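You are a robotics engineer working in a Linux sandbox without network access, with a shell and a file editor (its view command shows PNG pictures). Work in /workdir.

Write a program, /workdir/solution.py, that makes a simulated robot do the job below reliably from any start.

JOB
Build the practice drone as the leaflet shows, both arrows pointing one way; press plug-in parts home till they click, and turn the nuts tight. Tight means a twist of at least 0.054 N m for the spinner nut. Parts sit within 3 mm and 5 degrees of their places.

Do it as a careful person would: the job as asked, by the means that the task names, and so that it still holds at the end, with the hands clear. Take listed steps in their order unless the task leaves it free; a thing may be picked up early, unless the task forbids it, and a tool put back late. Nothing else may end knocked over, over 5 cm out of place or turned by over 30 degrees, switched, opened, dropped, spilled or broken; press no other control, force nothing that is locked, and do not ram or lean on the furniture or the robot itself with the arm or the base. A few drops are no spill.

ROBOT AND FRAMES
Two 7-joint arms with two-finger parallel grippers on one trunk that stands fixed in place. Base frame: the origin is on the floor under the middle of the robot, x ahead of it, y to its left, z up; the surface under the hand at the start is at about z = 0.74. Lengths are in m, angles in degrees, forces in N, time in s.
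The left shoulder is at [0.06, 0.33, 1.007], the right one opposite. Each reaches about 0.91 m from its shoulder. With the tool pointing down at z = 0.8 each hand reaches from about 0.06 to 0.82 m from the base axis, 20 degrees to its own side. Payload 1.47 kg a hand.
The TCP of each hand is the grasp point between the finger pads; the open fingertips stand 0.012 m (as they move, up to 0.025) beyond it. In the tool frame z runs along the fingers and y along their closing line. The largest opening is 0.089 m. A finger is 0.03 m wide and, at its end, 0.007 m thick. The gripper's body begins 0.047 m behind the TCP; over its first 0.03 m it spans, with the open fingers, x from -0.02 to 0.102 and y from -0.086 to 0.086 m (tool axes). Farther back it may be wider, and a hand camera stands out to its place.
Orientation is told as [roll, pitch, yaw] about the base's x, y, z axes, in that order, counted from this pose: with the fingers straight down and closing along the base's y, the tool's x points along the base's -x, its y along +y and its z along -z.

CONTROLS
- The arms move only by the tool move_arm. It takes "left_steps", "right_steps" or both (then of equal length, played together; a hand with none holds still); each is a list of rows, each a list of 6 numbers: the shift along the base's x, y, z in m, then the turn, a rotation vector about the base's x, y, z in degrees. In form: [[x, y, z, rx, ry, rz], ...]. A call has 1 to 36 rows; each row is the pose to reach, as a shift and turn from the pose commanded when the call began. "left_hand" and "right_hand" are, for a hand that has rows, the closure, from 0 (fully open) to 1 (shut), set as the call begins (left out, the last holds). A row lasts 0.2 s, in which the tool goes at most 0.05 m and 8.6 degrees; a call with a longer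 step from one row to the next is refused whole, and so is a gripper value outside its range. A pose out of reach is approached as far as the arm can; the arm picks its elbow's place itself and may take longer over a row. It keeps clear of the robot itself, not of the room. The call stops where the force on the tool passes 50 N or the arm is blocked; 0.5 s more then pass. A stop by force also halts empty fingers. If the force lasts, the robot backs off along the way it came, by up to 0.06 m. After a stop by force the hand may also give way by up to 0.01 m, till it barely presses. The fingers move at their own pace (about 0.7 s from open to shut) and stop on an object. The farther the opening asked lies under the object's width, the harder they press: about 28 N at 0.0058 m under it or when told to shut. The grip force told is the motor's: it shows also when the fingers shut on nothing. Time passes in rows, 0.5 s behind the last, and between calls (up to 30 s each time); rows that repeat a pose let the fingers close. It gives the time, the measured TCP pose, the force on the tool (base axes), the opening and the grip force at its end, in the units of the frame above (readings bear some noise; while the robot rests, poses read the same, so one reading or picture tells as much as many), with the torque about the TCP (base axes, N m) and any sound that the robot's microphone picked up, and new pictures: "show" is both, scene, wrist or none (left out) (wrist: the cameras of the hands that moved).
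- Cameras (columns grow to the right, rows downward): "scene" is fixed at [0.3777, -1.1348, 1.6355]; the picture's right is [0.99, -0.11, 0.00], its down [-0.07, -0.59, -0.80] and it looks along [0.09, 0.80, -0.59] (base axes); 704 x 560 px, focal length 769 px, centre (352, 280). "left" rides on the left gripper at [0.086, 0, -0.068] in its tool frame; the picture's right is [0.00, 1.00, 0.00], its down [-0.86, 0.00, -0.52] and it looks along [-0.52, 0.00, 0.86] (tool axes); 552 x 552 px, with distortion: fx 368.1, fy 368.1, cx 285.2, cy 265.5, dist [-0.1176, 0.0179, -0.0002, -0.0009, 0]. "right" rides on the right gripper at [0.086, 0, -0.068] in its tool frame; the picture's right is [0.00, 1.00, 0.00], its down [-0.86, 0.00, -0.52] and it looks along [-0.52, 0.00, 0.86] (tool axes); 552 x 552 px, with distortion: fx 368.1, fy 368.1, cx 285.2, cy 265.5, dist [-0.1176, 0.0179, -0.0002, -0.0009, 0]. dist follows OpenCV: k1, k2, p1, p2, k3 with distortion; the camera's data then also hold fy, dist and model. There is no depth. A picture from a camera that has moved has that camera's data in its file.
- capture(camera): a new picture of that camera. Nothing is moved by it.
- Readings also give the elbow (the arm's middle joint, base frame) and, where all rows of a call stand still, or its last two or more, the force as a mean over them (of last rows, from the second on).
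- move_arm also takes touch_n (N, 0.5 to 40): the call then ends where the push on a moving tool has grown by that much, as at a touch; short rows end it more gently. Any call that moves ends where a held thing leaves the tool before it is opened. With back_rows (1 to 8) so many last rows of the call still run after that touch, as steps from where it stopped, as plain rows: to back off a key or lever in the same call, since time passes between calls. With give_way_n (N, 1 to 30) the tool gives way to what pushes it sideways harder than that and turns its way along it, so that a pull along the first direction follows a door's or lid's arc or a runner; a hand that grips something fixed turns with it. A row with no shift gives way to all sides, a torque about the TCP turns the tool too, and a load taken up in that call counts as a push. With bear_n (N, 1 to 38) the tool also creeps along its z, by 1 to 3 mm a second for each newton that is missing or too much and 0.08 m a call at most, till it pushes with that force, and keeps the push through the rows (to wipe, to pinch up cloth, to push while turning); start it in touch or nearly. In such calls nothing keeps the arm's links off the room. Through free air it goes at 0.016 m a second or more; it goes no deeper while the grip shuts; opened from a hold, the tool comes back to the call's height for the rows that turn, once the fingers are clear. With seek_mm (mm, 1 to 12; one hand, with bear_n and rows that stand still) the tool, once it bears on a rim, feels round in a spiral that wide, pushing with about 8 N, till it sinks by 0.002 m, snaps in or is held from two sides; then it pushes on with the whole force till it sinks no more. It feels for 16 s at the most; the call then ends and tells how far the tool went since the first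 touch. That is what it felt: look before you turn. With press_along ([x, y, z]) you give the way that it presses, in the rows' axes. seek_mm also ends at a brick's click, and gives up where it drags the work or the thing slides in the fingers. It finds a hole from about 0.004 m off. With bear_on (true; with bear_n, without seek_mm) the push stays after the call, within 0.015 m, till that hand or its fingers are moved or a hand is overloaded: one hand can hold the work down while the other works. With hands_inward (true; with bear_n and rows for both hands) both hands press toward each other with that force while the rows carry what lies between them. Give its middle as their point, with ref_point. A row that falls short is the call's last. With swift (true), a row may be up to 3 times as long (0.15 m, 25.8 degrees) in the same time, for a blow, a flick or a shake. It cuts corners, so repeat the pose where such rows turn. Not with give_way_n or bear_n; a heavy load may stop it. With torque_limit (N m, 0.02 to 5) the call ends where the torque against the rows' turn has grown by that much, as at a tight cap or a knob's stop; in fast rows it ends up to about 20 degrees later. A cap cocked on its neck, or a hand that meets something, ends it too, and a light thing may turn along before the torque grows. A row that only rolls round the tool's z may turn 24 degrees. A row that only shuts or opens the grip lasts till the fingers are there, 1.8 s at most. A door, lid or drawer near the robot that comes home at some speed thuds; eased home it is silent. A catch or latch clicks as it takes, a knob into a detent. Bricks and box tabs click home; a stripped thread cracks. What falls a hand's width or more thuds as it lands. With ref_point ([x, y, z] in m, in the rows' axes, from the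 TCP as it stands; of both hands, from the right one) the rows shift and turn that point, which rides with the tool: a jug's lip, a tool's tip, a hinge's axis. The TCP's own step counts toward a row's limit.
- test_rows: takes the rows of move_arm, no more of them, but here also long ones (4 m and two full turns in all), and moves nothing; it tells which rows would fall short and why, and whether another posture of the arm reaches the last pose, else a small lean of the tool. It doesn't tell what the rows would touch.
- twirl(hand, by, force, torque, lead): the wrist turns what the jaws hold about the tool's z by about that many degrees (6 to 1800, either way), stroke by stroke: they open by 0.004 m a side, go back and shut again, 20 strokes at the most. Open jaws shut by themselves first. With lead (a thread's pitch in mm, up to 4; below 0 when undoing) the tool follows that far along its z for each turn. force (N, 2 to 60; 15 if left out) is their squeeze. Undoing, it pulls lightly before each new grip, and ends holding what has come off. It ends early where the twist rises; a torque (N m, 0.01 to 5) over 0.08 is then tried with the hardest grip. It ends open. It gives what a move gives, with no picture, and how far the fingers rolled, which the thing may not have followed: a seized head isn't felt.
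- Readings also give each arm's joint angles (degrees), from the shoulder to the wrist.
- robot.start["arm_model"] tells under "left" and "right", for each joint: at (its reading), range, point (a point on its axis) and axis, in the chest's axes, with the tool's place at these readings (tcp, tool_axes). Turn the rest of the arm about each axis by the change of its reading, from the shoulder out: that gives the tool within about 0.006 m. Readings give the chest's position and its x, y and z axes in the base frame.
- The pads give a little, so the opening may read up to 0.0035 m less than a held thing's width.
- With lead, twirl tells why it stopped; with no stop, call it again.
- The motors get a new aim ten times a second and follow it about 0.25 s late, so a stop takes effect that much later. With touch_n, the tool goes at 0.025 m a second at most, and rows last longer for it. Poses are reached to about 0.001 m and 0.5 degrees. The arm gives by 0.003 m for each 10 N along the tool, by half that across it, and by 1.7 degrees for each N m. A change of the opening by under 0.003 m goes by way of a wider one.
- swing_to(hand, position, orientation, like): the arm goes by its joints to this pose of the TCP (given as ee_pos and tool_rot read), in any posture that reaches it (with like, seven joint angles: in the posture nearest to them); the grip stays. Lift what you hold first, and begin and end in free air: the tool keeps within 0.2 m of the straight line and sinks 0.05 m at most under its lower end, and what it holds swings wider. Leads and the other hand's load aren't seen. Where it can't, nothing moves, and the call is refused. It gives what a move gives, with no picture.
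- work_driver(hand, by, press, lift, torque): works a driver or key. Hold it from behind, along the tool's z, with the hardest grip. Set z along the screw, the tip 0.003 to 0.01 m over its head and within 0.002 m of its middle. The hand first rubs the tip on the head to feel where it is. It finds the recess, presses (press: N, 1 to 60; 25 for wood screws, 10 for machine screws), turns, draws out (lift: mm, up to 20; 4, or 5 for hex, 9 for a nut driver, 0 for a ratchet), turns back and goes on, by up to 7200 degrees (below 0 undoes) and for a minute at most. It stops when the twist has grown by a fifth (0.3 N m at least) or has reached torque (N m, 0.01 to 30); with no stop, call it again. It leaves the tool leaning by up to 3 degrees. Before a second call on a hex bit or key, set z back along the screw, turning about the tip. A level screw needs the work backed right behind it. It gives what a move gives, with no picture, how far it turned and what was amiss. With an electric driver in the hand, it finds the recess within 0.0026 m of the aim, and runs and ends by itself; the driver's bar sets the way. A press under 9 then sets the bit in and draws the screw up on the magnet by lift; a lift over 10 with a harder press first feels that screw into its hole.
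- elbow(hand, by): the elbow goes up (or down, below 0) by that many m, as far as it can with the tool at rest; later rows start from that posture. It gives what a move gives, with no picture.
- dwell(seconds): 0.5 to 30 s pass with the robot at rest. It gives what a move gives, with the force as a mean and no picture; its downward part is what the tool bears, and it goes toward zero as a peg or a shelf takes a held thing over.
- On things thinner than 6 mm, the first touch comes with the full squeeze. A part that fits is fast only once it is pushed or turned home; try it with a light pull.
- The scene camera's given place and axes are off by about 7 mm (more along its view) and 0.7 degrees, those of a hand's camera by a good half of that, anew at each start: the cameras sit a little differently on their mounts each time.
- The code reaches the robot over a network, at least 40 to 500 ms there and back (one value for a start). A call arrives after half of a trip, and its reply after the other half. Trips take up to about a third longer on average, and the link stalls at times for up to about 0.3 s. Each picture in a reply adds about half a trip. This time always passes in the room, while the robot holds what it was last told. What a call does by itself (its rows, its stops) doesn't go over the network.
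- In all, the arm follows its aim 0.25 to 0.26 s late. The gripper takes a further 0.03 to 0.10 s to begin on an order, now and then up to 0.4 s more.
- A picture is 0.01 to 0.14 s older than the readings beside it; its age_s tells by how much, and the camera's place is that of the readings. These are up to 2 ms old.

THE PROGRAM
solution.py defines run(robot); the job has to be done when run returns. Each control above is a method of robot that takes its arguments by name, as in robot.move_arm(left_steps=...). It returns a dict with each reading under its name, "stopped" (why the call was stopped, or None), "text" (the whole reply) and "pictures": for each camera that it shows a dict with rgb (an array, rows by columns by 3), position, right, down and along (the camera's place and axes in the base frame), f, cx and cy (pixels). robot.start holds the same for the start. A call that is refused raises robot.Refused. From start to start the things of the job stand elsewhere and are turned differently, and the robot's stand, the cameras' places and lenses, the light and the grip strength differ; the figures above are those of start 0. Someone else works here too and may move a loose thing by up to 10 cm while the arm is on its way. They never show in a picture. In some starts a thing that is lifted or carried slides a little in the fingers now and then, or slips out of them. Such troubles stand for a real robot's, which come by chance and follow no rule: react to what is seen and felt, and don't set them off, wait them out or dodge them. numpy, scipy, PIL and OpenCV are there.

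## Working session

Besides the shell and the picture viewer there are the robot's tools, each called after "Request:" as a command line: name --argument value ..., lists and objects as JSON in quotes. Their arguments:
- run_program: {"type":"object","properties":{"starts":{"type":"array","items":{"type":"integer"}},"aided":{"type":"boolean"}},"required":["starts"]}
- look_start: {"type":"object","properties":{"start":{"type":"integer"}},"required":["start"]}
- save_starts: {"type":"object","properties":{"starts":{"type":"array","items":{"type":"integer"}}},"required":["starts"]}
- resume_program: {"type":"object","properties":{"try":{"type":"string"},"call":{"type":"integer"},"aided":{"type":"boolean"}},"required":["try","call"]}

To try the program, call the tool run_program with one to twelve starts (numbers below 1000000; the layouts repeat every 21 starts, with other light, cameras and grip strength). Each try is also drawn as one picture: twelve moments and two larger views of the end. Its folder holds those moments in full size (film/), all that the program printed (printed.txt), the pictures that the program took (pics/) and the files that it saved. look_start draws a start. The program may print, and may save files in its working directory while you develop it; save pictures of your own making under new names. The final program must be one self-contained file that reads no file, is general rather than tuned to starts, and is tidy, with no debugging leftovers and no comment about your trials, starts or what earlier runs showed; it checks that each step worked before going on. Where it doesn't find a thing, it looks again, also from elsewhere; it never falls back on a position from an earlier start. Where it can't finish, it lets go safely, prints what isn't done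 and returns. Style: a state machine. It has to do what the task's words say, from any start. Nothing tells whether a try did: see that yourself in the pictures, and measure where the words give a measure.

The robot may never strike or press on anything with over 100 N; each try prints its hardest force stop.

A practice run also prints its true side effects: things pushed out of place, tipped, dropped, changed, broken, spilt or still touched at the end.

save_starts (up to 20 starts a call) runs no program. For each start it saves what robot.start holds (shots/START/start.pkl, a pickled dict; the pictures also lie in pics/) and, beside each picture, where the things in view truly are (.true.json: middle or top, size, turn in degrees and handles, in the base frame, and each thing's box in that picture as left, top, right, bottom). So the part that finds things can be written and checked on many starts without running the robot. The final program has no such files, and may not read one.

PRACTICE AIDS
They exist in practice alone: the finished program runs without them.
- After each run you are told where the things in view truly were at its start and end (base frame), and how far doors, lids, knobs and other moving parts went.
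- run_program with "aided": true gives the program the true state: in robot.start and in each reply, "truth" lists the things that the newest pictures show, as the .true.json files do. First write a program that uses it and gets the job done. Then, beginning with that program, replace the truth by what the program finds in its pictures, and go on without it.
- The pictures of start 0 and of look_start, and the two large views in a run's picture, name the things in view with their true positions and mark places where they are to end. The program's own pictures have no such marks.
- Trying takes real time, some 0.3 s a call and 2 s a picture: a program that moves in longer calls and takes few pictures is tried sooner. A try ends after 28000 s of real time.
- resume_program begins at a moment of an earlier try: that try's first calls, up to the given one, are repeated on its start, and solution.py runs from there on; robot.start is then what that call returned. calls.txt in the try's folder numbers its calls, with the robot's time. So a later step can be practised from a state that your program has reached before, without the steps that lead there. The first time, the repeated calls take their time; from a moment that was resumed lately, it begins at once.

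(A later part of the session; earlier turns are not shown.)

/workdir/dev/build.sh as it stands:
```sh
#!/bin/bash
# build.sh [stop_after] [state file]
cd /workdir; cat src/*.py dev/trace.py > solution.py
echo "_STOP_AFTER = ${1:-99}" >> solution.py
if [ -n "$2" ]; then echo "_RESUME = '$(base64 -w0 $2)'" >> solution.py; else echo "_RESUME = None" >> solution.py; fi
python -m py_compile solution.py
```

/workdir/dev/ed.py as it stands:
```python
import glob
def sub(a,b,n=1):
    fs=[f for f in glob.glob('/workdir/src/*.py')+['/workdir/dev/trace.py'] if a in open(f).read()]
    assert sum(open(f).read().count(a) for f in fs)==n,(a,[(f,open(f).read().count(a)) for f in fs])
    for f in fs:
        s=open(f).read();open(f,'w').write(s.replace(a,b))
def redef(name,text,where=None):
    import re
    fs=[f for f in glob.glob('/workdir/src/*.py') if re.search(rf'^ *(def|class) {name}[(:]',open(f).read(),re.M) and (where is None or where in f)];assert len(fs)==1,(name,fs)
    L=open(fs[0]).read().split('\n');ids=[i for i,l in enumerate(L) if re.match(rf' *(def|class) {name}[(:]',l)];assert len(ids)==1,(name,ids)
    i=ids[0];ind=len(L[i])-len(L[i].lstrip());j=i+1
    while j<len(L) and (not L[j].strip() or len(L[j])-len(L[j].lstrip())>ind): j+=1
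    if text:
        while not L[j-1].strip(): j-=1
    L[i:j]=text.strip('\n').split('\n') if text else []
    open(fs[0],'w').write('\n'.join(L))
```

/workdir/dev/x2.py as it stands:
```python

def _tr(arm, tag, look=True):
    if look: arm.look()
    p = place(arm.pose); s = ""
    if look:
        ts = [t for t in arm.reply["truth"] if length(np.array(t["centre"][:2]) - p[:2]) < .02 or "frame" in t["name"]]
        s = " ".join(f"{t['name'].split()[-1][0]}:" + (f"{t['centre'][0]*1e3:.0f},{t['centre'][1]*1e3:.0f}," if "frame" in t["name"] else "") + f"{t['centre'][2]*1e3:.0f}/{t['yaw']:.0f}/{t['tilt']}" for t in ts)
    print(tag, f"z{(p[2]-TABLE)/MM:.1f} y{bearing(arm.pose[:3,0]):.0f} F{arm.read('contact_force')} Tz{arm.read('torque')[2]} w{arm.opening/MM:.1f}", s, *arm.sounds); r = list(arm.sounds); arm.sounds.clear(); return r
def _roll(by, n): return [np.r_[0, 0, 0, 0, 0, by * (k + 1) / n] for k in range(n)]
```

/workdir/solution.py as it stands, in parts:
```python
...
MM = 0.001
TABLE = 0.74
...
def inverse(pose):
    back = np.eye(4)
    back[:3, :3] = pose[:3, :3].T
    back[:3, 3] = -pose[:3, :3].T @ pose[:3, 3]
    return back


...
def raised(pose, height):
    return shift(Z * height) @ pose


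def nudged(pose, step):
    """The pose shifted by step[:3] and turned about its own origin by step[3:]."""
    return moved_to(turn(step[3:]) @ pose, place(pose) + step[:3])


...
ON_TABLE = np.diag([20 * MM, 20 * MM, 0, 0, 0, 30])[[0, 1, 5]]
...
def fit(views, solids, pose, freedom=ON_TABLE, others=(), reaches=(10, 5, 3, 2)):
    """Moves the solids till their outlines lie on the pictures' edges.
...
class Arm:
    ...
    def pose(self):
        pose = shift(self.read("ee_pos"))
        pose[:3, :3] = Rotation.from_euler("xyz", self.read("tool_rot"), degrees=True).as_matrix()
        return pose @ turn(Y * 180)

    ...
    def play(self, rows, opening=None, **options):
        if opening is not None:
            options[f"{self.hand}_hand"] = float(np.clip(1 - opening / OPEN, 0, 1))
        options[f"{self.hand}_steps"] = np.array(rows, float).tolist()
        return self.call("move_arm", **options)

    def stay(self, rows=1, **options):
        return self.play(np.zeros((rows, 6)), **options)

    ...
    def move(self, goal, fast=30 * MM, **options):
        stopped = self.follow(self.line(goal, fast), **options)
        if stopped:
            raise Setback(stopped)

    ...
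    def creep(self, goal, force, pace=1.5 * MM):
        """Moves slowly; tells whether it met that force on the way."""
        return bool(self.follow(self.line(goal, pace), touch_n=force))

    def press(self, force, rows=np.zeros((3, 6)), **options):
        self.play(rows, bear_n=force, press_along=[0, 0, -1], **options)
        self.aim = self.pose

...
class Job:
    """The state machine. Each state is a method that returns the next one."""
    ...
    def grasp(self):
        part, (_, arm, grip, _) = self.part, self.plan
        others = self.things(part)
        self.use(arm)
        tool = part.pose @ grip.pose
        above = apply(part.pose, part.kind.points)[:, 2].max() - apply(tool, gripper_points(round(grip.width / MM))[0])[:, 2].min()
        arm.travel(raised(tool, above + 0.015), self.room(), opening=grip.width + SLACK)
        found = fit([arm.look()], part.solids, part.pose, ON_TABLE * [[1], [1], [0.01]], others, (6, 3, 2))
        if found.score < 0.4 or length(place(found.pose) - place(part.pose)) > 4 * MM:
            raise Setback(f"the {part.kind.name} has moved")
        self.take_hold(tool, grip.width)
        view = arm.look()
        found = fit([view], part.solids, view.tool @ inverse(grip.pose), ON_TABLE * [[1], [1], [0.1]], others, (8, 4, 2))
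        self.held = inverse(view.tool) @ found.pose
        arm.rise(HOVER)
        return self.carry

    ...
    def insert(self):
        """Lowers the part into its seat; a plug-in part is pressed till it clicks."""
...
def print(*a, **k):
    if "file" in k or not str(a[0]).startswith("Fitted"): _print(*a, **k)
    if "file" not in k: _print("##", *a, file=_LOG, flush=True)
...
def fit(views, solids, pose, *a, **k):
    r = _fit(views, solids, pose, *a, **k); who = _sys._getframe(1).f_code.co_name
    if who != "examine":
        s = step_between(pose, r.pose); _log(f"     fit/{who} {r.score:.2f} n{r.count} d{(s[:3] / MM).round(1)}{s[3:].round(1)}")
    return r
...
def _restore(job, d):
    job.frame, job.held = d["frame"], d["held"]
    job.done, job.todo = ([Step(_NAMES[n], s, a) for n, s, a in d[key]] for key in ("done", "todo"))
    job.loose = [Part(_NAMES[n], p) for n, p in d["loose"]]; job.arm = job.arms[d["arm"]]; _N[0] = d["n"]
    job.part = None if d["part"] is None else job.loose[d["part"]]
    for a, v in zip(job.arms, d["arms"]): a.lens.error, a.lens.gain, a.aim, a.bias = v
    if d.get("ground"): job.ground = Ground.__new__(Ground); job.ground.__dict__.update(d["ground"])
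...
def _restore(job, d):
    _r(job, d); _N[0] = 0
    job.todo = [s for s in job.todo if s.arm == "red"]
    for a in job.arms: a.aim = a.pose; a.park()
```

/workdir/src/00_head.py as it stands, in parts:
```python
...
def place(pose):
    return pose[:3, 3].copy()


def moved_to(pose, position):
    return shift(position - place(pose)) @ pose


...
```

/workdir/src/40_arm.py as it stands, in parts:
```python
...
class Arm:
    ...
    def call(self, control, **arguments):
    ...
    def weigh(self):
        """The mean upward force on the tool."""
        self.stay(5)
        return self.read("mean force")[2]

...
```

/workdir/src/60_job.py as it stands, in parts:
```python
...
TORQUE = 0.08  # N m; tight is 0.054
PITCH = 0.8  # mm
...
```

```bash
cd /workdir && python - <<'EOF'
import sys;sys.path.insert(0,'/workdir/dev')
from ed import *
sub('''        found = fit([view], part.solids, view.tool @ inverse(grip.pose), ON_TABLE * [[1], [1], [0.1]], others, (8, 4, 2))
''','''        pose = view.tool @ inverse(grip.pose)
        found = fit([view], part.solids, raised(pose, part.pose[2, 3] - pose[2, 3]), ON_TABLE * [[1], [1], [0.1]], others, (8, 4, 2))
''')
EOF
cat > dev/xr.sh <<'EOF'
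#!/bin/bash
# xr.sh hand < body : an experiment for resume_program
cd /workdir; dev/build.sh 99 runs/015_start21/state_0079.pkz; cat dev/x2.py >> solution.py
cat >> solution.py <<EOT
def run(robot):
    d = _pickle.loads(_zlib.decompress(_b64.b64decode(_RESUME)))
    for k, v in d["start"].items(): robot.start.setdefault(k, v)
    job = Job(robot); _JOB.append(job); _restore(job, d); arm = job.arm = job.arms[$1]; arm.aim = arm.pose; _N[0] = $2
    def tr(tag, look=True): return _tr(arm, f"{_N[0]} {tag}", look)
    def rel(*s, **k): arm.move(nudged(arm.aim, np.array(s, float) * [MM, MM, MM, 1, 1, 1]), **k)
EOT
sed 's/^/    /' >> solution.py; python -m py_compile solution.py
EOF
chmod +x dev/xr.sh; dev/xr.sh 1 85 <<'EOF'
arm.creep(raised(arm.aim, -5 * MM), 3, pace=.7 * MM); tr("on")
if arm.pose[2, 3] > TABLE + .1015: arm.press(8, seek_mm=2); tr("seek")
base = arm.pose
arm.stay(4, opening=.024); tr("released")
for i in range(9):
    arm.move(nudged(base, np.r_[0, 0, -.62 * i * MM, 0, 0, 120]))
    arm.stay(3, opening=0); arm.press(6); tr(" press", False)
    st = arm.play(_roll(-280, 16), bear_n=6); arm.aim = arm.pose
    tr(f"turn {arm.reply['time_s']}", False)
    arm.stay(3, opening=.024); tr(" open")
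    if st: print(st); break
EOF
```

```text
(no output)
```

Request:
resume_program --try "018_start21" --call 85 --aided true

```text
start 21: the program ran to its end; ended at 405 s after 77 calls; force stops 0; side effects: tq prop is still touched; picture: runs/019_start21/film.png
truly, at the start (base frame, m): practice drone frame middle [0.551, 0.032, 0.761], turned 179.0 degrees; black propeller middle [0.612, 0.5, 0.761], turned 15.0 degrees; orange propeller middle [0.639, 0.395, 0.761], turned 15.0 degrees; black propeller middle [0.626, 0.448, 0.761], turned 15.0 degrees; orange propeller middle [0.653, 0.343, 0.761], turned 15.0 degrees; red motor middle [0.35, 0.47, 0.763], turned -163.0 degrees; green motor middle [0.46, 0.542, 0.763], turned -59.0 degrees; blue motor middle [0.602, 0.261, 0.763], turned -10.0 degrees; yellow motor middle [0.399, 0.606, 0.763], turned -96.0 degrees; spinner nut middle [0.392, -0.101, 0.751], turned 153.0 degrees; spinner nut middle [0.401, 0.048, 0.751], turned -93.0 degrees; spinner nut middle [0.365, -0.371, 0.751], turned -77.0 degrees; spinner nut middle [0.475, -0.283, 0.759], turned 132.0 degrees; flight controller middle [0.409, -0.439, 0.749], turned -69.0 degrees; white canopy middle [0.736, -0.418, 0.753], turned -136.0 degrees; flight battery middle [0.604, -0.191, 0.752], turned 95.0 degrees
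truly, at the end (base frame, m): practice drone frame middle [0.552, 0.037, 0.761], turned 179.0 degrees; black propeller middle [0.612, 0.5, 0.761], turned 15.0 degrees; orange propeller middle [0.639, 0.395, 0.761], turned 15.0 degrees; black propeller middle [0.655, -0.071, 0.805], turned -54.0 degrees; orange propeller middle [0.653, 0.343, 0.761], turned 15.0 degrees; red motor middle [0.656, -0.071, 0.794], turned -127.0 degrees; green motor middle [0.46, 0.542, 0.763], turned -59.0 degrees; blue motor middle [0.602, 0.261, 0.763], turned -10.0 degrees; yellow motor middle [0.399, 0.606, 0.763], turned -96.0 degrees; spinner nut middle [0.392, -0.101, 0.751], turned 153.0 degrees; spinner nut middle [0.401, 0.048, 0.751], turned -93.0 degrees; spinner nut middle [0.656, -0.071, 0.821], turned -52.0 degrees; spinner nut middle [0.475, -0.283, 0.759], turned 132.0 degrees; flight controller middle [0.409, -0.439, 0.749], turned -69.0 degrees; white canopy middle [0.736, -0.418, 0.753], turned -136.0 degrees; flight battery middle [0.604, -0.191, 0.752], turned 95.0 degrees
86 on z103.2 y30 F[-1.2  1.2  1.4] Tz0.03 w15.6 f:551,34,761/180/0 p:805/0/0 m:794/-120/0 n:828/-44/0
88 seek z99.7 y29 F[3.1 0.5 6.7] Tz0.0 w15.6 f:551,35,761/180/0 p:805/2/0 m:794/-118/0 n:825/-45/0 pop
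90 released z99.8 y29 F[0.1 1.3 1.1] Tz-0.01 w23.6 f:551,35,761/180/0 p:805/2/0 m:794/-118/0 n:825/-45/0
95  press z93.8 y149 F[-2.5 -1.2  5.5] Tz0.02 w15.6  snap
96 turn 237.0 z93.5 y-131 F[-2.9 -2.8  4.9] Tz0.02 w15.0  pop
97  open z93.4 y-131 F[ 0.2 -0.3 -0.4] Tz-0.01 w24.5 f:550,34,761/179/0 p:806/77/0 m:795/-120/0 n:826/37/0
103  press z94.5 y149 F[-2.  -1.7  5.6] Tz0.0 w15.4 
104 turn 257.2 z93.9 y-131 F[-1.9 -2.6  6.1] Tz0.03 w15.4 
105  open z94.0 y-131 F[-0.1 -0.1  0.2] Tz-0.02 w23.5 f:551,36,761/-180/0 p:805/-150/0 m:794/-118/0 n:824/123/0
111  press z94.3 y149 F[-3.6 -1.6  6.1] Tz0.01 w16.0  snap
112 turn 277.5 z93.7 y-131 F[-2.9 -1.3  6.3] Tz0.0 w16.0 
113  open z93.6 y-131 F[0.2 0.5 0. ] Tz-0.01 w23.6 f:551,35,761/179/0 p:805/67/0 m:794/-120/0 n:824/-157/0
119  press z94.3 y149 F[-3.7 -1.9  6.8] Tz-0.01 w15.9  pop
120 turn 297.7 z93.6 y-130 F[-1.8 -2.3  6.3] Tz0.03 w15.4  snap
121  open z93.6 y-131 F[-0.5  0.4  0.1] Tz0.0 w23.6 f:552,34,761/180/0 p:805/-154/0 m:794/-123/0 n:823/-78/0
127  press z93.6 y149 F[-1.8 -1.7  6.2] Tz0.0 w15.6 
128 turn 319.1 z93.6 y-131 F[-2.5 -4.2  6.3] Tz0.02 w15.6 
129  open z94.6 y-131 F[0.7 0.1 0.6] Tz0.0 w23.8 f:552,34,761/179/0 p:805/113/0 m:794/-123/0 n:822/3/0
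135  press z93.1 y150 F[-2.7 -1.6  7.6] Tz0.01 w15.9 
136 turn 340.8 z93.6 y-131 F[ 0.  -3.5  7.1] Tz-0.01 w15.9 
137  open z93.6 y-131 F[-0.9 -0.7  0.2] Tz-0.03 w23.6 f:552,37,761/-180/0 p:805/-99/0 m:794/-122/0 n:822/87/0
143  press z93.0 y149 F[-2.   1.3  5.4] Tz0.02 w16.1 
144 turn 361.0 z93.4 y-131 F[-2.7 -2.7  8.8] Tz-0.02 w16.1  pop
145  open z93.5 y-131 F[-0.4  1.2 -0.2] Tz0.01 w24.1 f:552,36,761/179/0 p:805/122/0 m:794/-124/0 n:821/165/0
151  press z92.3 y149 F[-3.3 -2.1  7.4] Tz-0.03 w15.6  snap
152 turn 381.4 z93.3 y-131 F[ 2.5 -1.3  4.6] Tz0.17 w15.6 
153  open z93.3 y-130 F[ 0.1 -0.3  0. ] Tz0.01 w23.6 f:552,38,761/179/0 p:805/153/0 m:794/-127/0 n:821/-51/0
159  press z93.3 y149 F[-2.   0.7  6.5] Tz-0.03 w15.5 
160 turn 402.0 z92.9 y-131 F[-0.4 -0.3  6.4] Tz0.17 w15.5 
161  open z93.1 y-131 F[0.2 0.3 0.2] Tz0.02 w23.6 f:552,37,761/179/0 p:805/-54/0 m:794/-127/0 n:821/-52/0
```

```bash
cd /workdir && dev/xr.sh 1 85 <<'EOF'
def twirl(by):
    st = arm.call("twirl", hand=arm.hand, by=by, force=20, torque=TORQUE if by > 0 else .2, lead=PITCH * np.sign(by)) or ""; arm.aim = arm.pose
    tr(f"twirl {arm.reply.get('fingers rolled')} {st[4:10]}", "twist" in st); return st
start = arm.pose
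arm.press(8, seek_mm=2); tr("seek")
for i in range(5):
    for _ in range(8):
        if "twist" in twirl(900): break
    base = moved_to(start, np.r_[place(arm.pose)[:2], TABLE + .0985])
    arm.move(base); arm.stay(3, opening=0); rel(0, 0, 0, 0, 0, 3.5); tr("back")
    if i == 0:
        arm.press(12); tr("press nut"); arm.move(raised(arm.aim, 3 * MM))
    arm.stay(3, opening=.020)
    arm.move(nudged(base, np.r_[0, 0, 0, 0, 0, [-30, -30, 15, 60, -30][i]])); tr("open")
    arm.press(10); tr("press tips"); print([l for l in arm.reply["text"].split("\n") if not l.startswith(("left", "right", "chest"))][1:])
    arm.move(raised(arm.aim, 12 * MM), fast=3 * MM); tr("up"); arm.move(base); arm.stay(3, opening=0); rel(0, 0, 5, 0, 0, 0, fast=MM); f = arm.weigh(); tr(f"pull {f}")
    arm.move(base, fast=MM); arm.stay(3, opening=.024)
    arm.move(nudged(base, np.r_[0, 0, 0, 0, 0, -100])); arm.stay(3, opening=0); arm.move(nudged(base, np.r_[0, 0, .5 * MM, 0, 0, 120])); arm.stay(3, opening=.024); tr("undone")
    arm.move(base)
EOF
```

```text
(no output)
```

Request:
resume_program --try "018_start21" --call 85 --aided true

```text
start 21: the program ran to its end; ended at 754 s after 153 calls; force stops 0; side effects: none; picture: runs/020_start21/film.png
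truly, at the start (base frame, m): practice drone frame middle [0.551, 0.032, 0.761], turned 179.0 degrees; black propeller middle [0.612, 0.5, 0.761], turned 15.0 degrees; orange propeller middle [0.639, 0.395, 0.761], turned 15.0 degrees; black propeller middle [0.626, 0.448, 0.761], turned 15.0 degrees; orange propeller middle [0.653, 0.343, 0.761], turned 15.0 degrees; red motor middle [0.35, 0.47, 0.763], turned -163.0 degrees; green motor middle [0.46, 0.542, 0.763], turned -59.0 degrees; blue motor middle [0.602, 0.261, 0.763], turned -10.0 degrees; yellow motor middle [0.399, 0.606, 0.763], turned -96.0 degrees; spinner nut middle [0.392, -0.101, 0.751], turned 153.0 degrees; spinner nut middle [0.401, 0.048, 0.751], turned -93.0 degrees; spinner nut middle [0.365, -0.371, 0.751], turned -77.0 degrees; spinner nut middle [0.475, -0.283, 0.759], turned 132.0 degrees; flight controller middle [0.409, -0.439, 0.749], turned -69.0 degrees; white canopy middle [0.736, -0.418, 0.753], turned -136.0 degrees; flight battery middle [0.604, -0.191, 0.752], turned 95.0 degrees
truly, at the end (base frame, m): practice drone frame middle [0.55, 0.036, 0.761], turned 178.0 degrees; black propeller middle [0.612, 0.5, 0.761], turned 15.0 degrees; orange propeller middle [0.639, 0.395, 0.761], turned 15.0 degrees; black propeller middle [0.652, -0.074, 0.806], turned -32.0 degrees; orange propeller middle [0.653, 0.343, 0.761], turned 15.0 degrees; red motor middle [0.652, -0.074, 0.795], turned -119.0 degrees; green motor middle [0.46, 0.542, 0.763], turned -59.0 degrees; blue motor middle [0.602, 0.261, 0.763], turned -10.0 degrees; yellow motor middle [0.399, 0.606, 0.763], turned -96.0 degrees; spinner nut middle [0.392, -0.101, 0.751], turned 153.0 degrees; spinner nut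 middle [0.401, 0.048, 0.751], turned -93.0 degrees; spinner nut middle [0.652, -0.074, 0.822], turned 165.0 degrees; spinner nut middle [0.475, -0.283, 0.759], turned 132.0 degrees; flight controller middle [0.409, -0.439, 0.749], turned -69.0 degrees; white canopy middle [0.736, -0.418, 0.753], turned -136.0 degrees; flight battery middle [0.604, -0.191, 0.752], turned 95.0 degrees
 p:809/-39/0 m:798/-120/0 n:825/-44/0 pop
148 undone z99.4 y149 F[-0.6  0.8 -0.3] Tz0.04 w23.6 f:552,36,761/178/0 p:806/-36/0 m:795/-118/0 n:822/166/0
152 twirl 216.0 twist  z99.1 y48 F[ 0.7  0.4 -0.2] Tz-0.01 w24.6 f:551,36,761/178/0 p:806/-43/0 m:795/-124/0 n:822/-48/0
156 back z99.1 y33 F[-0.1 -0.2 -0.4] Tz0.0 w15.4 f:551,36,761/178/0 p:807/-39/0 m:796/-121/0 n:823/-45/0
159 open z98.2 y45 F[ 0.1  0.6 -0.2] Tz-0.03 w19.7 f:551,36,761/178/0 p:806/-39/0 m:795/-120/0 n:822/-44/0
161 press tips z92.9 y45 F[-1.9 -0.9  8.7] Tz0.0 w19.9 f:551,36,761/178/0 p:805/-39/0 m:794/-120/0 n:821/-44/0 snap
[]
163 up z98.6 y45 F[ 0.4  0.3 -0.2] Tz0.05 w19.7 f:551,36,761/178/0 p:805/-39/0 m:794/-120/0 n:821/-44/0
168 pull -0.54 z104.1 y30 F[ 0.4  0.7 -0.8] Tz0.01 w15.7 f:550,38,761/178/0 p:810/-39/0 m:799/-120/0 n:826/-44/0 pop
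177 undone z99.6 y149 F[-0.1  0.2 -0.3] Tz-0.02 w23.6 f:551,36,761/178/0 p:806/-37/0 m:795/-118/0 n:822/166/0
181 twirl 216.0 twist  z98.5 y48 F[-0.1 -0.5  1.3] Tz-0.01 w25.1 f:551,36,761/178/0 p:806/-40/0 m:795/-124/0 n:822/-48/0
185 back z98.5 y33 F[ 0.1 -0.8  0.1] Tz0.0 w15.7 f:551,36,761/178/0 p:806/-37/1 m:795/-120/1 n:822/-44/1
188 open z99.6 y90 F[-0.1  0.4  0.5] Tz0.0 w19.7 f:551,36,761/178/0 p:806/-37/0 m:795/-120/0 n:822/-44/0
190 press tips z92.7 y90 F[-0.7 -0.4  8.1] Tz0.0 w20.0 f:551,36,761/178/0 p:805/-37/0 m:794/-120/0 n:821/-44/0 snap
[]
192 up z99.6 y90 F[ 0.2 -0.4 -0.2] Tz0.03 w19.6 f:551,36,761/178/0 p:805/-36/0 m:794/-120/0 n:821/-44/0
197 pull -0.3 z103.6 y29 F[-0.1  0.1  0. ] Tz0.0 w15.5 f:551,36,761/178/0 p:809/-36/0 m:799/-120/0 n:825/-44/0 pop
206 undone z100.0 y150 F[-0.8 -0.7  0.7] Tz-0.01 w23.8 f:549,37,761/178/0 p:806/-35/0 m:795/-118/0 n:822/166/0
210 twirl 216.0 twist  z98.1 y49 F[ 0.6 -0.5 -0.4] Tz0.02 w24.8 f:550,37,761/178/0 p:806/-39/0 m:795/-125/0 n:822/-50/0
214 back z98.4 y33 F[-0.7  0.2  0.1] Tz-0.02 w15.5 f:550,37,761/178/0 p:806/-36/1 m:795/-122/1 n:822/-46/1
217 open z99.8 y-1 F[ 0.2 -0.1 -0.2] Tz-0.01 w19.4 f:550,37,761/178/0 p:806/-36/0 m:795/-122/0 n:822/-46/0
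219 press tips z93.1 y-0 F[-2.5 -1.3  8.5] Tz0.02 w19.4 f:550,37,761/178/0 p:805/-36/0 m:794/-122/0 n:821/-46/0 snap
[]
221 up z99.1 y-0 F[-0.5 -1.2  0.1] Tz0.02 w19.4 f:550,37,761/178/0 p:805/-35/0 m:794/-122/0 n:821/-46/0
226 pull -0.69 z103.1 y29 F[-0.6  0.2 -1.4] Tz0.02 w15.6 f:550,36,761/178/0 p:809/-35/0 m:798/-122/0 n:824/-46/0 pop
235 undone z100.3 y149 F[-0.3 -0.3  0.4] Tz-0.01 w23.6 f:550,36,761/178/0 p:806/-32/0 m:795/-119/0 n:822/165/0
```

```bash
cd /workdir; head -26 runs/020_start21/printed.txt | cut -c1-170; grep -n -B3 -A3 "'pop'" runs/020_start21/trace.txt | tail -24 | cut -c1-170
```

```text
86 seek z99.5 y30 F[1.4 0.6 9. ] Tz-0.04 w15.6 f:551,35,761/180/0 p:804/1/0 m:794/-119/0 n:825/-45/0 pop
88 twirl 900.0  z98.3 y30 F[-0.6 -0.5 -0.1] Tz0.0 w24.9  snap
89 twirl 60.0 as com z98.1 y-30 F[0.4 0.3 0.4] Tz-0.03 w15.5  pop
90 twirl 900.0  z98.2 y-31 F[0.7 0.1 1.3] Tz0.01 w24.7 
91 twirl 311.0 twist  z97.5 y11 F[-0.7 -0.1  0.9] Tz-0.01 w24.7 f:551,37,761/178/0 p:806/-14/0 m:795/-123/0 n:822/-47/0
95 back z98.8 y33 F[-2.2  1.2  0.2] Tz-0.01 w15.3 f:551,37,761/178/0 p:806/-10/1 m:795/-119/1 n:822/-43/1
97 press nut z97.5 y33 F[-4.2 -0.2 11.3] Tz-0.02 w15.3 f:552,37,761/178/0 p:805/-10/2 m:794/-119/2 n:821/-43/2
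101 open z93.0 y-1 F[-1.8  0.4  5.2] Tz-0.02 w19.7 f:552,37,761/178/0 p:805/-40/0 m:794/-119/0 n:821/-43/0 snap
103 press tips z92.9 y-1 F[-2.6 -0.8  9. ] Tz0.03 w19.7 f:552,37,761/178/0 p:805/-40/0 m:794/-119/0 n:821/-43/0
[]
105 up z99.2 y-1 F[ 0.1 -0.8 -0.6] Tz-0.01 w19.7 f:552,37,761/178/0 p:805/-40/0 m:794/-119/0 n:821/-43/0
110 pull -0.43 z103.6 y30 F[ 0.3  0.2 -0.4] Tz-0.01 w15.4 f:552,36,761/178/0 p:810/-40/0 m:799/-119/0 n:825/-43/0 pop
119 undone z98.9 y149 F[-0.6 -1.1 -0.5] Tz0.01 w23.8 f:551,37,761/178/0 p:806/-39/0 m:795/-119/0 n:822/165/0
123 twirl 216.0 twist  z98.5 y49 F[-0.7  0.1 -0.7] Tz-0.02 w24.7 f:551,37,761/178/0 p:806/-42/0 m:795/-123/0 n:822/-48/0
127 back z98.6 y33 F[ 0.1  0.5 -0.6] Tz0.0 w15.4 f:551,37,761/178/0 p:806/-39/0 m:795/-120/0 n:822/-44/0
130 open z99.4 y-0 F[ 0.  -0.4  0. ] Tz0.02 w19.4 f:551,37,761/178/0 p:806/-39/0 m:795/-120/0 n:822/-44/0
132 press tips z92.9 y-0 F[-2.9 -0.8  7.7] Tz-0.04 w19.4 f:551,37,761/178/0 p:805/-39/0 m:794/-120/0 n:821/-44/0 snap
[]
134 up z99.1 y-0 F[-0.2 -0.5 -0.1] Tz0.01 w19.4 f:552,37,761/178/0 p:805/-39/0 m:794/-120/0 n:821/-44/0
139 pull -0.55 z103.8 y29 F[ 0.4 -0.2 -0.8] Tz0.01 w15.5 f:551,37,761/178/0 p:809/-39/0 m:798/-120/0 n:825/-44/0 pop
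148 undone z99.4 y149 F[-0.6  0.8 -0.3] Tz0.04 w23.6 f:552,36,761/178/0 p:806/-36/0 m:795/-118/0 n:822/166/0
152 twirl 216.0 twist  z99.1 y48 F[ 0.7  0.4 -0.2] Tz-0.01 w24.6 f:551,36,761/178/0 p:806/-43/0 m:795/-124/0 n:822/-48/0
156 back z99.1 y33 F[-0.1 -0.2 -0.4] Tz0.0 w15.4 f:551,36,761/178/0 p:807/-39/0 m:796/-121/0 n:823/-45/0
159 open z98.2 y45 F[ 0.1  0.6 -0.2] Tz-0.03 w19.7 f:551,36,761/178/0 p:806/-39/0 m:795/-120/0 n:822/-44/0
161 press tips z92.9 y45 F[-1.9 -0.9  8.7] Tz0.0 w19.9 f:551,36,761/178/0 p:805/-39/0 m:794/-120/0 n:821/-44/0 snap
[]
--
106-## 163 up z98.6 y45 F[ 0.4  0.3 -0.2] Tz0.05 w19.7 f:551,36,761/178/0 p:805/-39/0 m:794/-120/0 n:821/-44/0
107-  165 558.6 r move_11  [652.9 -71.9  99.5] y29.5 t0.3 F[1.1 0.5 0.1] w19.7 J=[ 8 78 -6 61 -3]   
108-  166 560.1 r move_3 {'hand': 1.0} [653.2 -72.4  99.5] y29.5 t0.2 F[ 0.1 -1.1  0.1] w15.7 J=[ 8 78 -6 61 -3]   
109:  167 561.9 r move_6  [653.5 -72.4 104.1] y29.5 t0.3 F[ 0.3  0.5 -1.4] w15.7 J=[ 8 77 -6 61 -3] ['pop']  
110-  168 563.6 r move_5  [653.6 -72.4 104.1] y29.5 t0.3 F[-0.8  0.6 -0.1] w15.7 J=[ 8 77 -6 61 -3]   {'mean': [-0.06, -0.02, -0.54]}
111-  169 564.4 r move_1 {'show': 'wrist'} [653.6 -72.4 104.1] y29.5 t0.3 F[ 0.4  0.7 -0.8] w15.7 J=[ 8 77 -6 61 -3]   
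112-## 168 pull -0.54 z104.1 y30 F[ 0.4  0.7 -0.8] Tz0.01 w15.7 f:550,38,761/178/0 p:810/-39/0 m:799/-120/0 n:826/-44/0 pop
--
143-## 192 up z99.6 y90 F[ 0.2 -0.4 -0.2] Tz0.03 w19.6 f:551,36,761/178/0 p:805/-36/0 m:794/-120/0 n:821/-44/0
144-  194 640.0 r move_18  [653.5 -73.2  99. ] y29.3 t0.2 F[-0.7  0.3 -0.6] w19.6 J=[ 8 78 -6 61 -3]   
145-  195 641.4 r move_3 {'hand': 1.0} [653.5 -73.2  99. ] y29.3 t0.2 F[ 0.  -0.5  0.3] w15.5 J=[ 8 78 -6 61 -3]   
146:  196 643.3 r move_6  [653.6 -73.5 103.7] y29.3 t0.2 F[ 0.  -0.1  0.2] w15.5 J=[ 8 77 -6 61 -3] ['pop']  
147-  197 644.9 r move_5  [653.5 -73.5 103.6] y29.3 t0.2 F[-0.6 -0.5 -0.3] w15.5 J=[ 8 77 -6 61 -3]   {'mean': [-0.13, 0.09, -0.3]}
148-  198 645.8 r move_1 {'show': 'wrist'} [653.5 -73.6 103.6] y29.3 t0.2 F[-0.1  0.1  0. ] w15.5 J=[ 8 77 -6 61 -3]   
149-## 197 pull -0.3 z103.6 y29 F[-0.1  0.1  0. ] Tz0.0 w15.5 f:551,36,761/178/0 p:809/-36/0 m:799/-120/0 n:825/-44/0 pop
--
180-## 221 up z99.1 y-0 F[-0.5 -1.2  0.1] Tz0.02 w19.4 f:550,37,761/178/0 p:805/-35/0 m:794/-122/0 n:821/-46/0
181-  223 719.7 r move_14  [652.  -73.8  99.2] y29.3 t0.3 F[ 0.  -0.2  0.3] w19.4 J=[ 8 78 -6 61 -2]   
182-  224 721.1 r move_3 {'hand': 1.0} [651.8 -73.6  99.2] y29.3 t0.3 F[0.6 0.2 0. ] w15.6 J=[ 8 78 -6 61 -2]   
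183:  225 723.0 r move_6  [652.  -73.8 103.3] y29.3 t0.3 F[-0.3 -0.6 -0.6] w15.6 J=[ 8 78 -6 61 -2] ['pop']  
184-  226 724.6 r move_5  [651.9 -73.8 103.1] y29.3 t0.3 F[ 0.  -0.2 -0.7] w15.6 J=[ 8 78 -6 61 -2]   {'mean': [0.03, -0.13, -0.69]}
185-  227 725.5 r move_1 {'show': 'wrist'} [651.9 -73.7 103.1] y29.3 t0.3 F[-0.6  0.2 -1.4] w15.6 J=[ 8 78 -6 61 -2]   
186-## 226 pull -0.69 z103.1 y29 F[-0.6  0.2 -1.4] Tz0.02 w15.6 f:550,36,761/178/0 p:809/-35/0 m:798/-122/0 n:824/-46/0 pop
```

```bash
cd /workdir && wc -l src/*.py && cat src/00_head.py src/10_solids.py src/15_parts.py
```

```text
  100 src/00_head.py
   94 src/10_solids.py
  112 src/15_parts.py
  207 src/20_vision.py
  208 src/25_find.py
  115 src/30_space.py
  213 src/40_arm.py
  188 src/50_plan.py
  456 src/60_job.py
 1693 total
"""Builds the practice drone with two arms, guided by the hand cameras.

The job is a state machine (class Job). It surveys the table, calibrates both hand
cameras on the drone's frame and brings the frame into reach if need be. Each part
then goes through find, plan, grasp, carry, insert (or screw) and check, in the
leaflet's order. A part that lies, is too far off or has shifted in the fingers is
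stood on a free spot first.

Poses are 4x4 matrices in the base frame; lengths are in metres, angles in degrees.
"""
import functools
import itertools
import re
from collections import namedtuple

import cv2
import numpy as np
from scipy import ndimage
from scipy.optimize import least_squares
from scipy.spatial import ConvexHull
from scipy.spatial.transform import Rotation

MM = 0.001
TABLE = 0.74
HANDS = ("left", "right")
X, Y, Z = np.eye(3)


# ---------------------------------------------------------------- geometry

def shift(offset):
    pose = np.eye(4)
    pose[:3, 3] = offset
    return pose


def turn(vector):
    pose = np.eye(4)
    pose[:3, :3] = cv2.Rodrigues(np.radians(np.asarray(vector, float)))[0]
    return pose


def inverse(pose):
    back = np.eye(4)
    back[:3, :3] = pose[:3, :3].T
    back[:3, 3] = -pose[:3, :3].T @ pose[:3, 3]
    return back


def apply(pose, points):
    return np.asarray(points) @ pose[:3, :3].T + pose[:3, 3]


def place(pose):
    return pose[:3, 3].copy()


def moved_to(pose, position):
    return shift(position - place(pose)) @ pose


def raised(pose, height):
    return shift(Z * height) @ pose


def nudged(pose, step):
    """The pose shifted by step[:3] and turned about its own origin by step[3:]."""
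    return moved_to(turn(step[3:]) @ pose, place(pose) + step[:3])


def step_between(start, end):
    spin = Rotation.from_matrix(end[:3, :3] @ start[:3, :3].T).as_rotvec(degrees=True)
    return np.r_[place(end) - place(start), spin]


def length(vector):
    return np.linalg.norm(vector, axis=-1)


def unit(vector):
    return vector / np.maximum(length(vector), 1e-12)[..., None]


def bearing(vector):
    return np.degrees(np.arctan2(vector[1], vector[0]))


def wrap(angle, period=360):
    return (angle + period / 2) % period - period / 2


def angle_between(a, b):
    return np.degrees(np.arccos(np.clip(unit(a) @ unit(b), -1, 1)))


def tool_pose(position, heading, lean=0):
    """Fingers down, camera side toward heading; lean swings the fingers that way."""
    return shift(position) @ turn(Z * heading) @ turn(-Y * lean) @ turn(X * 180)


# ---------------------------------------------------------------- solids

class Solid:
    """A convex piece of one colour, from its corners in millimetres."""

    def __init__(self, colour, corners):
        hull = ConvexHull(np.array(corners, float))
        planes = np.unique(hull.equations.round(5), axis=0)
        self.colour = colour
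        self.points = hull.points[hull.vertices] * MM
        self.normals, self.offsets = planes[:, :3], planes[:, 3] * MM
        self.middle = self.points.mean(axis=0)
        self.radius = length(self.points - self.middle).max()

    def crossing(self, starts, ends):
        """The shares of each line at which it enters and leaves the solid."""
        height = starts @ self.normals.T + self.offsets
        rate = (ends - starts) @ self.normals.T + 1e-12
        share = -height / rate
        return np.where(rate < 0, share, -np.inf).max(axis=1), np.where(rate > 0, share, np.inf).min(axis=1)

    def hides(self, eye, points, beyond=-0.3 * MM):
        rays = points - eye
        near = length(np.cross(unit(rays), self.middle - eye)) < self.radius
        if near.any():
            enter, leave = self.crossing(eye, points[near])
            near[near] = (enter < leave) & (leave > 0) & (enter < 1 + beyond / length(rays[near]))
        return near


def lathe(colour, profile, at=(0, 0), sides=24):
    """A solid of revolution from (radius, z) pairs."""
    angles = np.arange(sides) * 2 * np.pi / sides
    return Solid(colour, [(at[0] + radius * np.cos(a), at[1] + radius * np.sin(a), z)
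                          for radius, z in profile for a in angles])


def block(colour, levels, at=(0, 0)):
    """A box from (half x, half y, z) levels."""
    return Solid(colour, [(at[0] + i * x, at[1] + j * y, z) for x, y, z in levels for i in (-1, 1) for j in (-1, 1)])


def slab(colour, half_outline, low, high):
    """A prism whose outline is mirrored in x."""
    return Solid(colour, [(i * x, y, z) for x, y in half_outline for i in (-1, 1) for z in (low, high)])


def spun(solid, angle):
    return Solid(solid.colour, apply(turn(Z * angle), solid.points) / MM)


def corners(solids):
    return np.concatenate([solid.points for solid in solids])


OPEN = 0.0888


def fingertip(opening):
    """How far the fingertips stand beyond the TCP; the fingers swing on 55 mm links."""
    return np.sqrt(0.055 ** 2 - (0.0355 - (OPEN - opening) / 2) ** 2) - 0.030


@functools.lru_cache(maxsize=None)
def fingers(millimetres, margin=0):
    """Both fingers and their links at that opening, in the tool frame."""
    inner, tip = millimetres / 2, fingertip(millimetres * MM) / MM
    sections = [[(15, inner, inner + 7, tip), (15, inner, inner + 8, tip - 18)],
                [(15, inner, inner + 14, tip - 18), (15, inner, inner + 18, tip - 38)],
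                [(18, inner + 2, inner + 19, tip - 38), (18, inner + 2, inner + 42, tip - 58)],
                [(18, inner + 2, inner + 42, tip - 50), (18, 12, 48, -80)]]
    return [Solid("gripper", [(i * (x + margin), side * y, z + margin) for x, near, far, z in section
                              for y in (near - margin, far + margin) for i in (-1, 1)])
            for section in sections for side in (-1, 1)]


HAND = [block("gripper", [(30, 50, -60), (30, 50, -78)], (10, 0)),
        block("gripper", [(42, 60, -78), (42, 60, -130)]),
        block("gripper", [(13, 30, -80), (13, 30, -125)], (-54, 0)),
        block("gripper", [(22, 26, -47), (30, 26, -105)], (82, 0)),
        lathe("gripper", [(55, -130), (55, -330)], sides=8)]


@functools.lru_cache(maxsize=None)
def gripper_points(millimetres):
    """Points all over the two fingertips, and over the rest of the gripper."""
    def scatter(solids, count):
        lines = [np.linspace(a, b, count) for solid in solids for a, b in itertools.combinations(solid.points, 2)]
        return np.unique(np.concatenate(lines).round(4), axis=0)

    solids = fingers(millimetres)
    return scatter(solids[:2], 7), np.r_[scatter(solids[2:] + HAND[-1:], 3), scatter(HAND[:-1], 7)]


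# ---------------------------------------------------------------- the kit
# Sizes are in millimetres. Every part stands on z = 0; the frame's nose points along +y.

class Kind:
    """A sort of part: its looks, how it can come to rest and where it is gripped.

    period: the turn about its axis after which it is the same (0 if it is round).
    widths: its width across y and, if it may be gripped so too, across x.
    band: the heights between which the pads may hold it.
    """

    def __init__(self, name, solids, period, widths, band, tumbles):
        self.name, self.solids, self.period = name, solids, period
        self.colour = solids[0].colour
        self.widths, self.band = np.array(widths) * MM, np.array(band) * MM
        self.points = corners(solids)
        self.middle = Z * (solids[0].points[:, 2].min() + solids[0].points[:, 2].max()) / 2
        self.radius = length(self.points - self.middle).max()
        self.area = ConvexHull(self.points[:, :2]).volume
        self.rests = [self.set_on(turn(tumble), 0) for tumble in [(0, 0, 0), *tumbles]]

    def bottom(self, pose):
        return apply(pose, self.points)[:, 2].min()

    def set_on(self, pose, level):
        return raised(pose, level - self.bottom(pose))


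class Part:
    """A part, and where it is thought to be."""

    def __init__(self, kind, pose):
        self.kind, self.solids, self.pose = kind, kind.solids, pose

    @property
    def middle(self):
        return apply(self.pose, self.kind.middle)


def arrow(colour, tail, neck, tip, shaft, head, z):
    return [slab(colour, [(0, tip), (head, neck)], z, z + 0.2), slab(colour, [(shaft, tail), (shaft, neck)], z, z + 0.2)]


def motor(colour):
    solids = [lathe(colour, [(14, 8), (14, 28), (12.3, 29.5)]),
              lathe("metal", [(9.5, 0), (9.5, 8)], sides=6),
              lathe("metal", [(2.4, 29), (2.4, 45.4), (1.5, 46.4)], sides=12)]
    solids += [spun(lathe("black", [(1.5, 29.5), (1.5, 29.7)], (9.6, 0), 10), 60 * k) for k in range(6)]
    return Kind(f"{colour} motor", solids, 60, [28], (11, 28), [(90, 0, 0)])


def propeller(colour, pitch):
    chords = [(8, 2.6), (20, 6.1), (32, 8.6), (45, 9.1), (60, 8.1), (75, 5.8), (85, 1.8)]
    blade = Solid(colour, [(x, i * y, 4.6 + i * y * pitch + z) for x, y in chords for i in (-1, 1) for z in (-0.4, 0.4)])
    solids = [lathe(colour, [(7.9, 0), (7.9, 8.9)]), blade, spun(blade, 180),
              lathe("metal", [(3, 8.9), (3, 9.1)], sides=12)]
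    return Kind(f"{colour} propeller", solids, 180, [16], (1.5, 9), [])


ARM_ANGLES = {"red": 45, "green": -45, "blue": -135, "yellow": 135}
SOCKETS = {colour: apply(turn(Z * angle), Y * 150) for colour, angle in ARM_ANGLES.items()}


def frame_solids():
    solids = [slab("black", [(3.3, 108.3), (28.4, 85), (28.4, -59.5), (19.5, -93), (14, -99.6)], 25.2, 30),
              block("grey", [(20.8, 25.8, 30), (20.8, 25.8, 36.2)], (0, 47)),
              block("grey", [(20.9, 39.5, 30), (20.9, 39.5, 39)], (0, -30)),
              lathe("grey", [(8.8, 30), (8.8, 41.9)], (0, -86)),
              *arrow("orange", 81.3, 90.7, 102.9, 3.5, 10.2, 30)]
    for colour, angle in ARM_ANGLES.items():
        solids += [lathe(colour, [(13.7, 24.2), (17.75, 30), (17.75, 38)], SOCKETS[colour], 6),
                   spun(slab("black", [(8.2, 30), (8.2, 138)], 25.8, 29.1), angle),
                   spun(slab(colour, [(8.8, 90.65), (8.8, 95.2)], 25.1, 32.1), angle),
                   lathe("black", [(8, 0), (8, 24.2)], SOCKETS[colour], 12)]
    return solids


SIDES = [(90, 0, 0), (0, 90, 0), (180, 0, 0)]
FRAME = Kind("frame", frame_solids(), 360, [57], (20, 30), [])
CONTROLLER = Kind("flight controller",
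                  [block("purple", [(17.75, 17.75, 6.2), (17.75, 17.75, 16.4), (17, 17, 17)]),
                   block("black", [(9, 3.5, 0), (9, 3.5, 6.2)]), *arrow("white", -13.7, -1.8, 13.6, 3.7, 11, 17)],
                  360, [36, 36], (8, 16.4), [*SIDES, (-90, 0, 0), (0, -90, 0), (23, 0, 0), (-23, 0, 0)])
CANOPY = Kind("canopy",
              [block("white", [(24.1, 29.1, 0), (24.1, 29.1, 20.3), (18.6, 23.6, 25.3)]),
               *[block("black", [(12.9, 0.75, 25.3), (12.9, 0.75, 25.5)], (0, 6 * k)) for k in range(-2, 3)]],
              180, [58, 48], (7, 20.3), SIDES)
BATTERY = Kind("battery",
               [block("teal", [(15.8, 34, 0), (17.25, 35.55, 1.6), (17.25, 35.55, 22.7), (15.8, 34, 24)]),
                block("white", [(10, 23, 24), (10, 23, 24.2)])],
               180, [71, 34.5], (11, 22.7), SIDES)
MAST = Kind("antenna mast",
            [lathe("black", [(19, 49), (19, 57.5), (15.3, 60.9)]), lathe("black", [(6.4, 10.9), (6.4, 49)], sides=12),
             lathe("metal", [(3.9, 0), (3.9, 10.9)], sides=12), lathe("grey", [(11, 60.9), (11, 61.2)])],
            0, [38], (46, 57.5), [(72, 0, 0), (62, 0, 0), (180, 0, 0)])
NUT = Kind("spinner nut",
           [lathe("metal", [(7.9, 0), (7.9, 11.4), (7.5, 14), (5.7, 18), (3.1, 21), (0.8, 22.7)])],
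           0, [16], (2, 11.4), [(90, 0, 0)])
MOTORS = {colour: motor(colour) for colour in ARM_ANGLES}
BLACK_PROPELLER, ORANGE_PROPELLER = propeller("black", -0.28), propeller("orange", 0.28)
PROPELLERS = {"red": BLACK_PROPELLER, "blue": BLACK_PROPELLER, "green": ORANGE_PROPELLER, "yellow": ORANGE_PROPELLER}

Step = namedtuple("Step", "kind seat arm")  # seat: the part's place on the frame; arm: that arm's colour
LEAFLET = [Step(CONTROLLER, shift(np.array([0, 47, 31]) * MM), None),
           Step(CANOPY, shift(np.array([0, 47, 30]) * MM), None),
           Step(BATTERY, shift(np.array([0, -30, 30]) * MM), None),
           *[Step(MOTORS[c], shift((SOCKETS[c] + Z * 31) * MM), c) for c in MOTORS],
           Step(MAST, shift(np.array([0, -86, 31]) * MM), None),
           *[Step(PROPELLERS[c], shift((SOCKETS[c] + Z * 60.5) * MM), c) for c in PROPELLERS],
           *[Step(NUT, shift((SOCKETS[c] + Z * 69.5) * MM), c) for c in MOTORS]]
```

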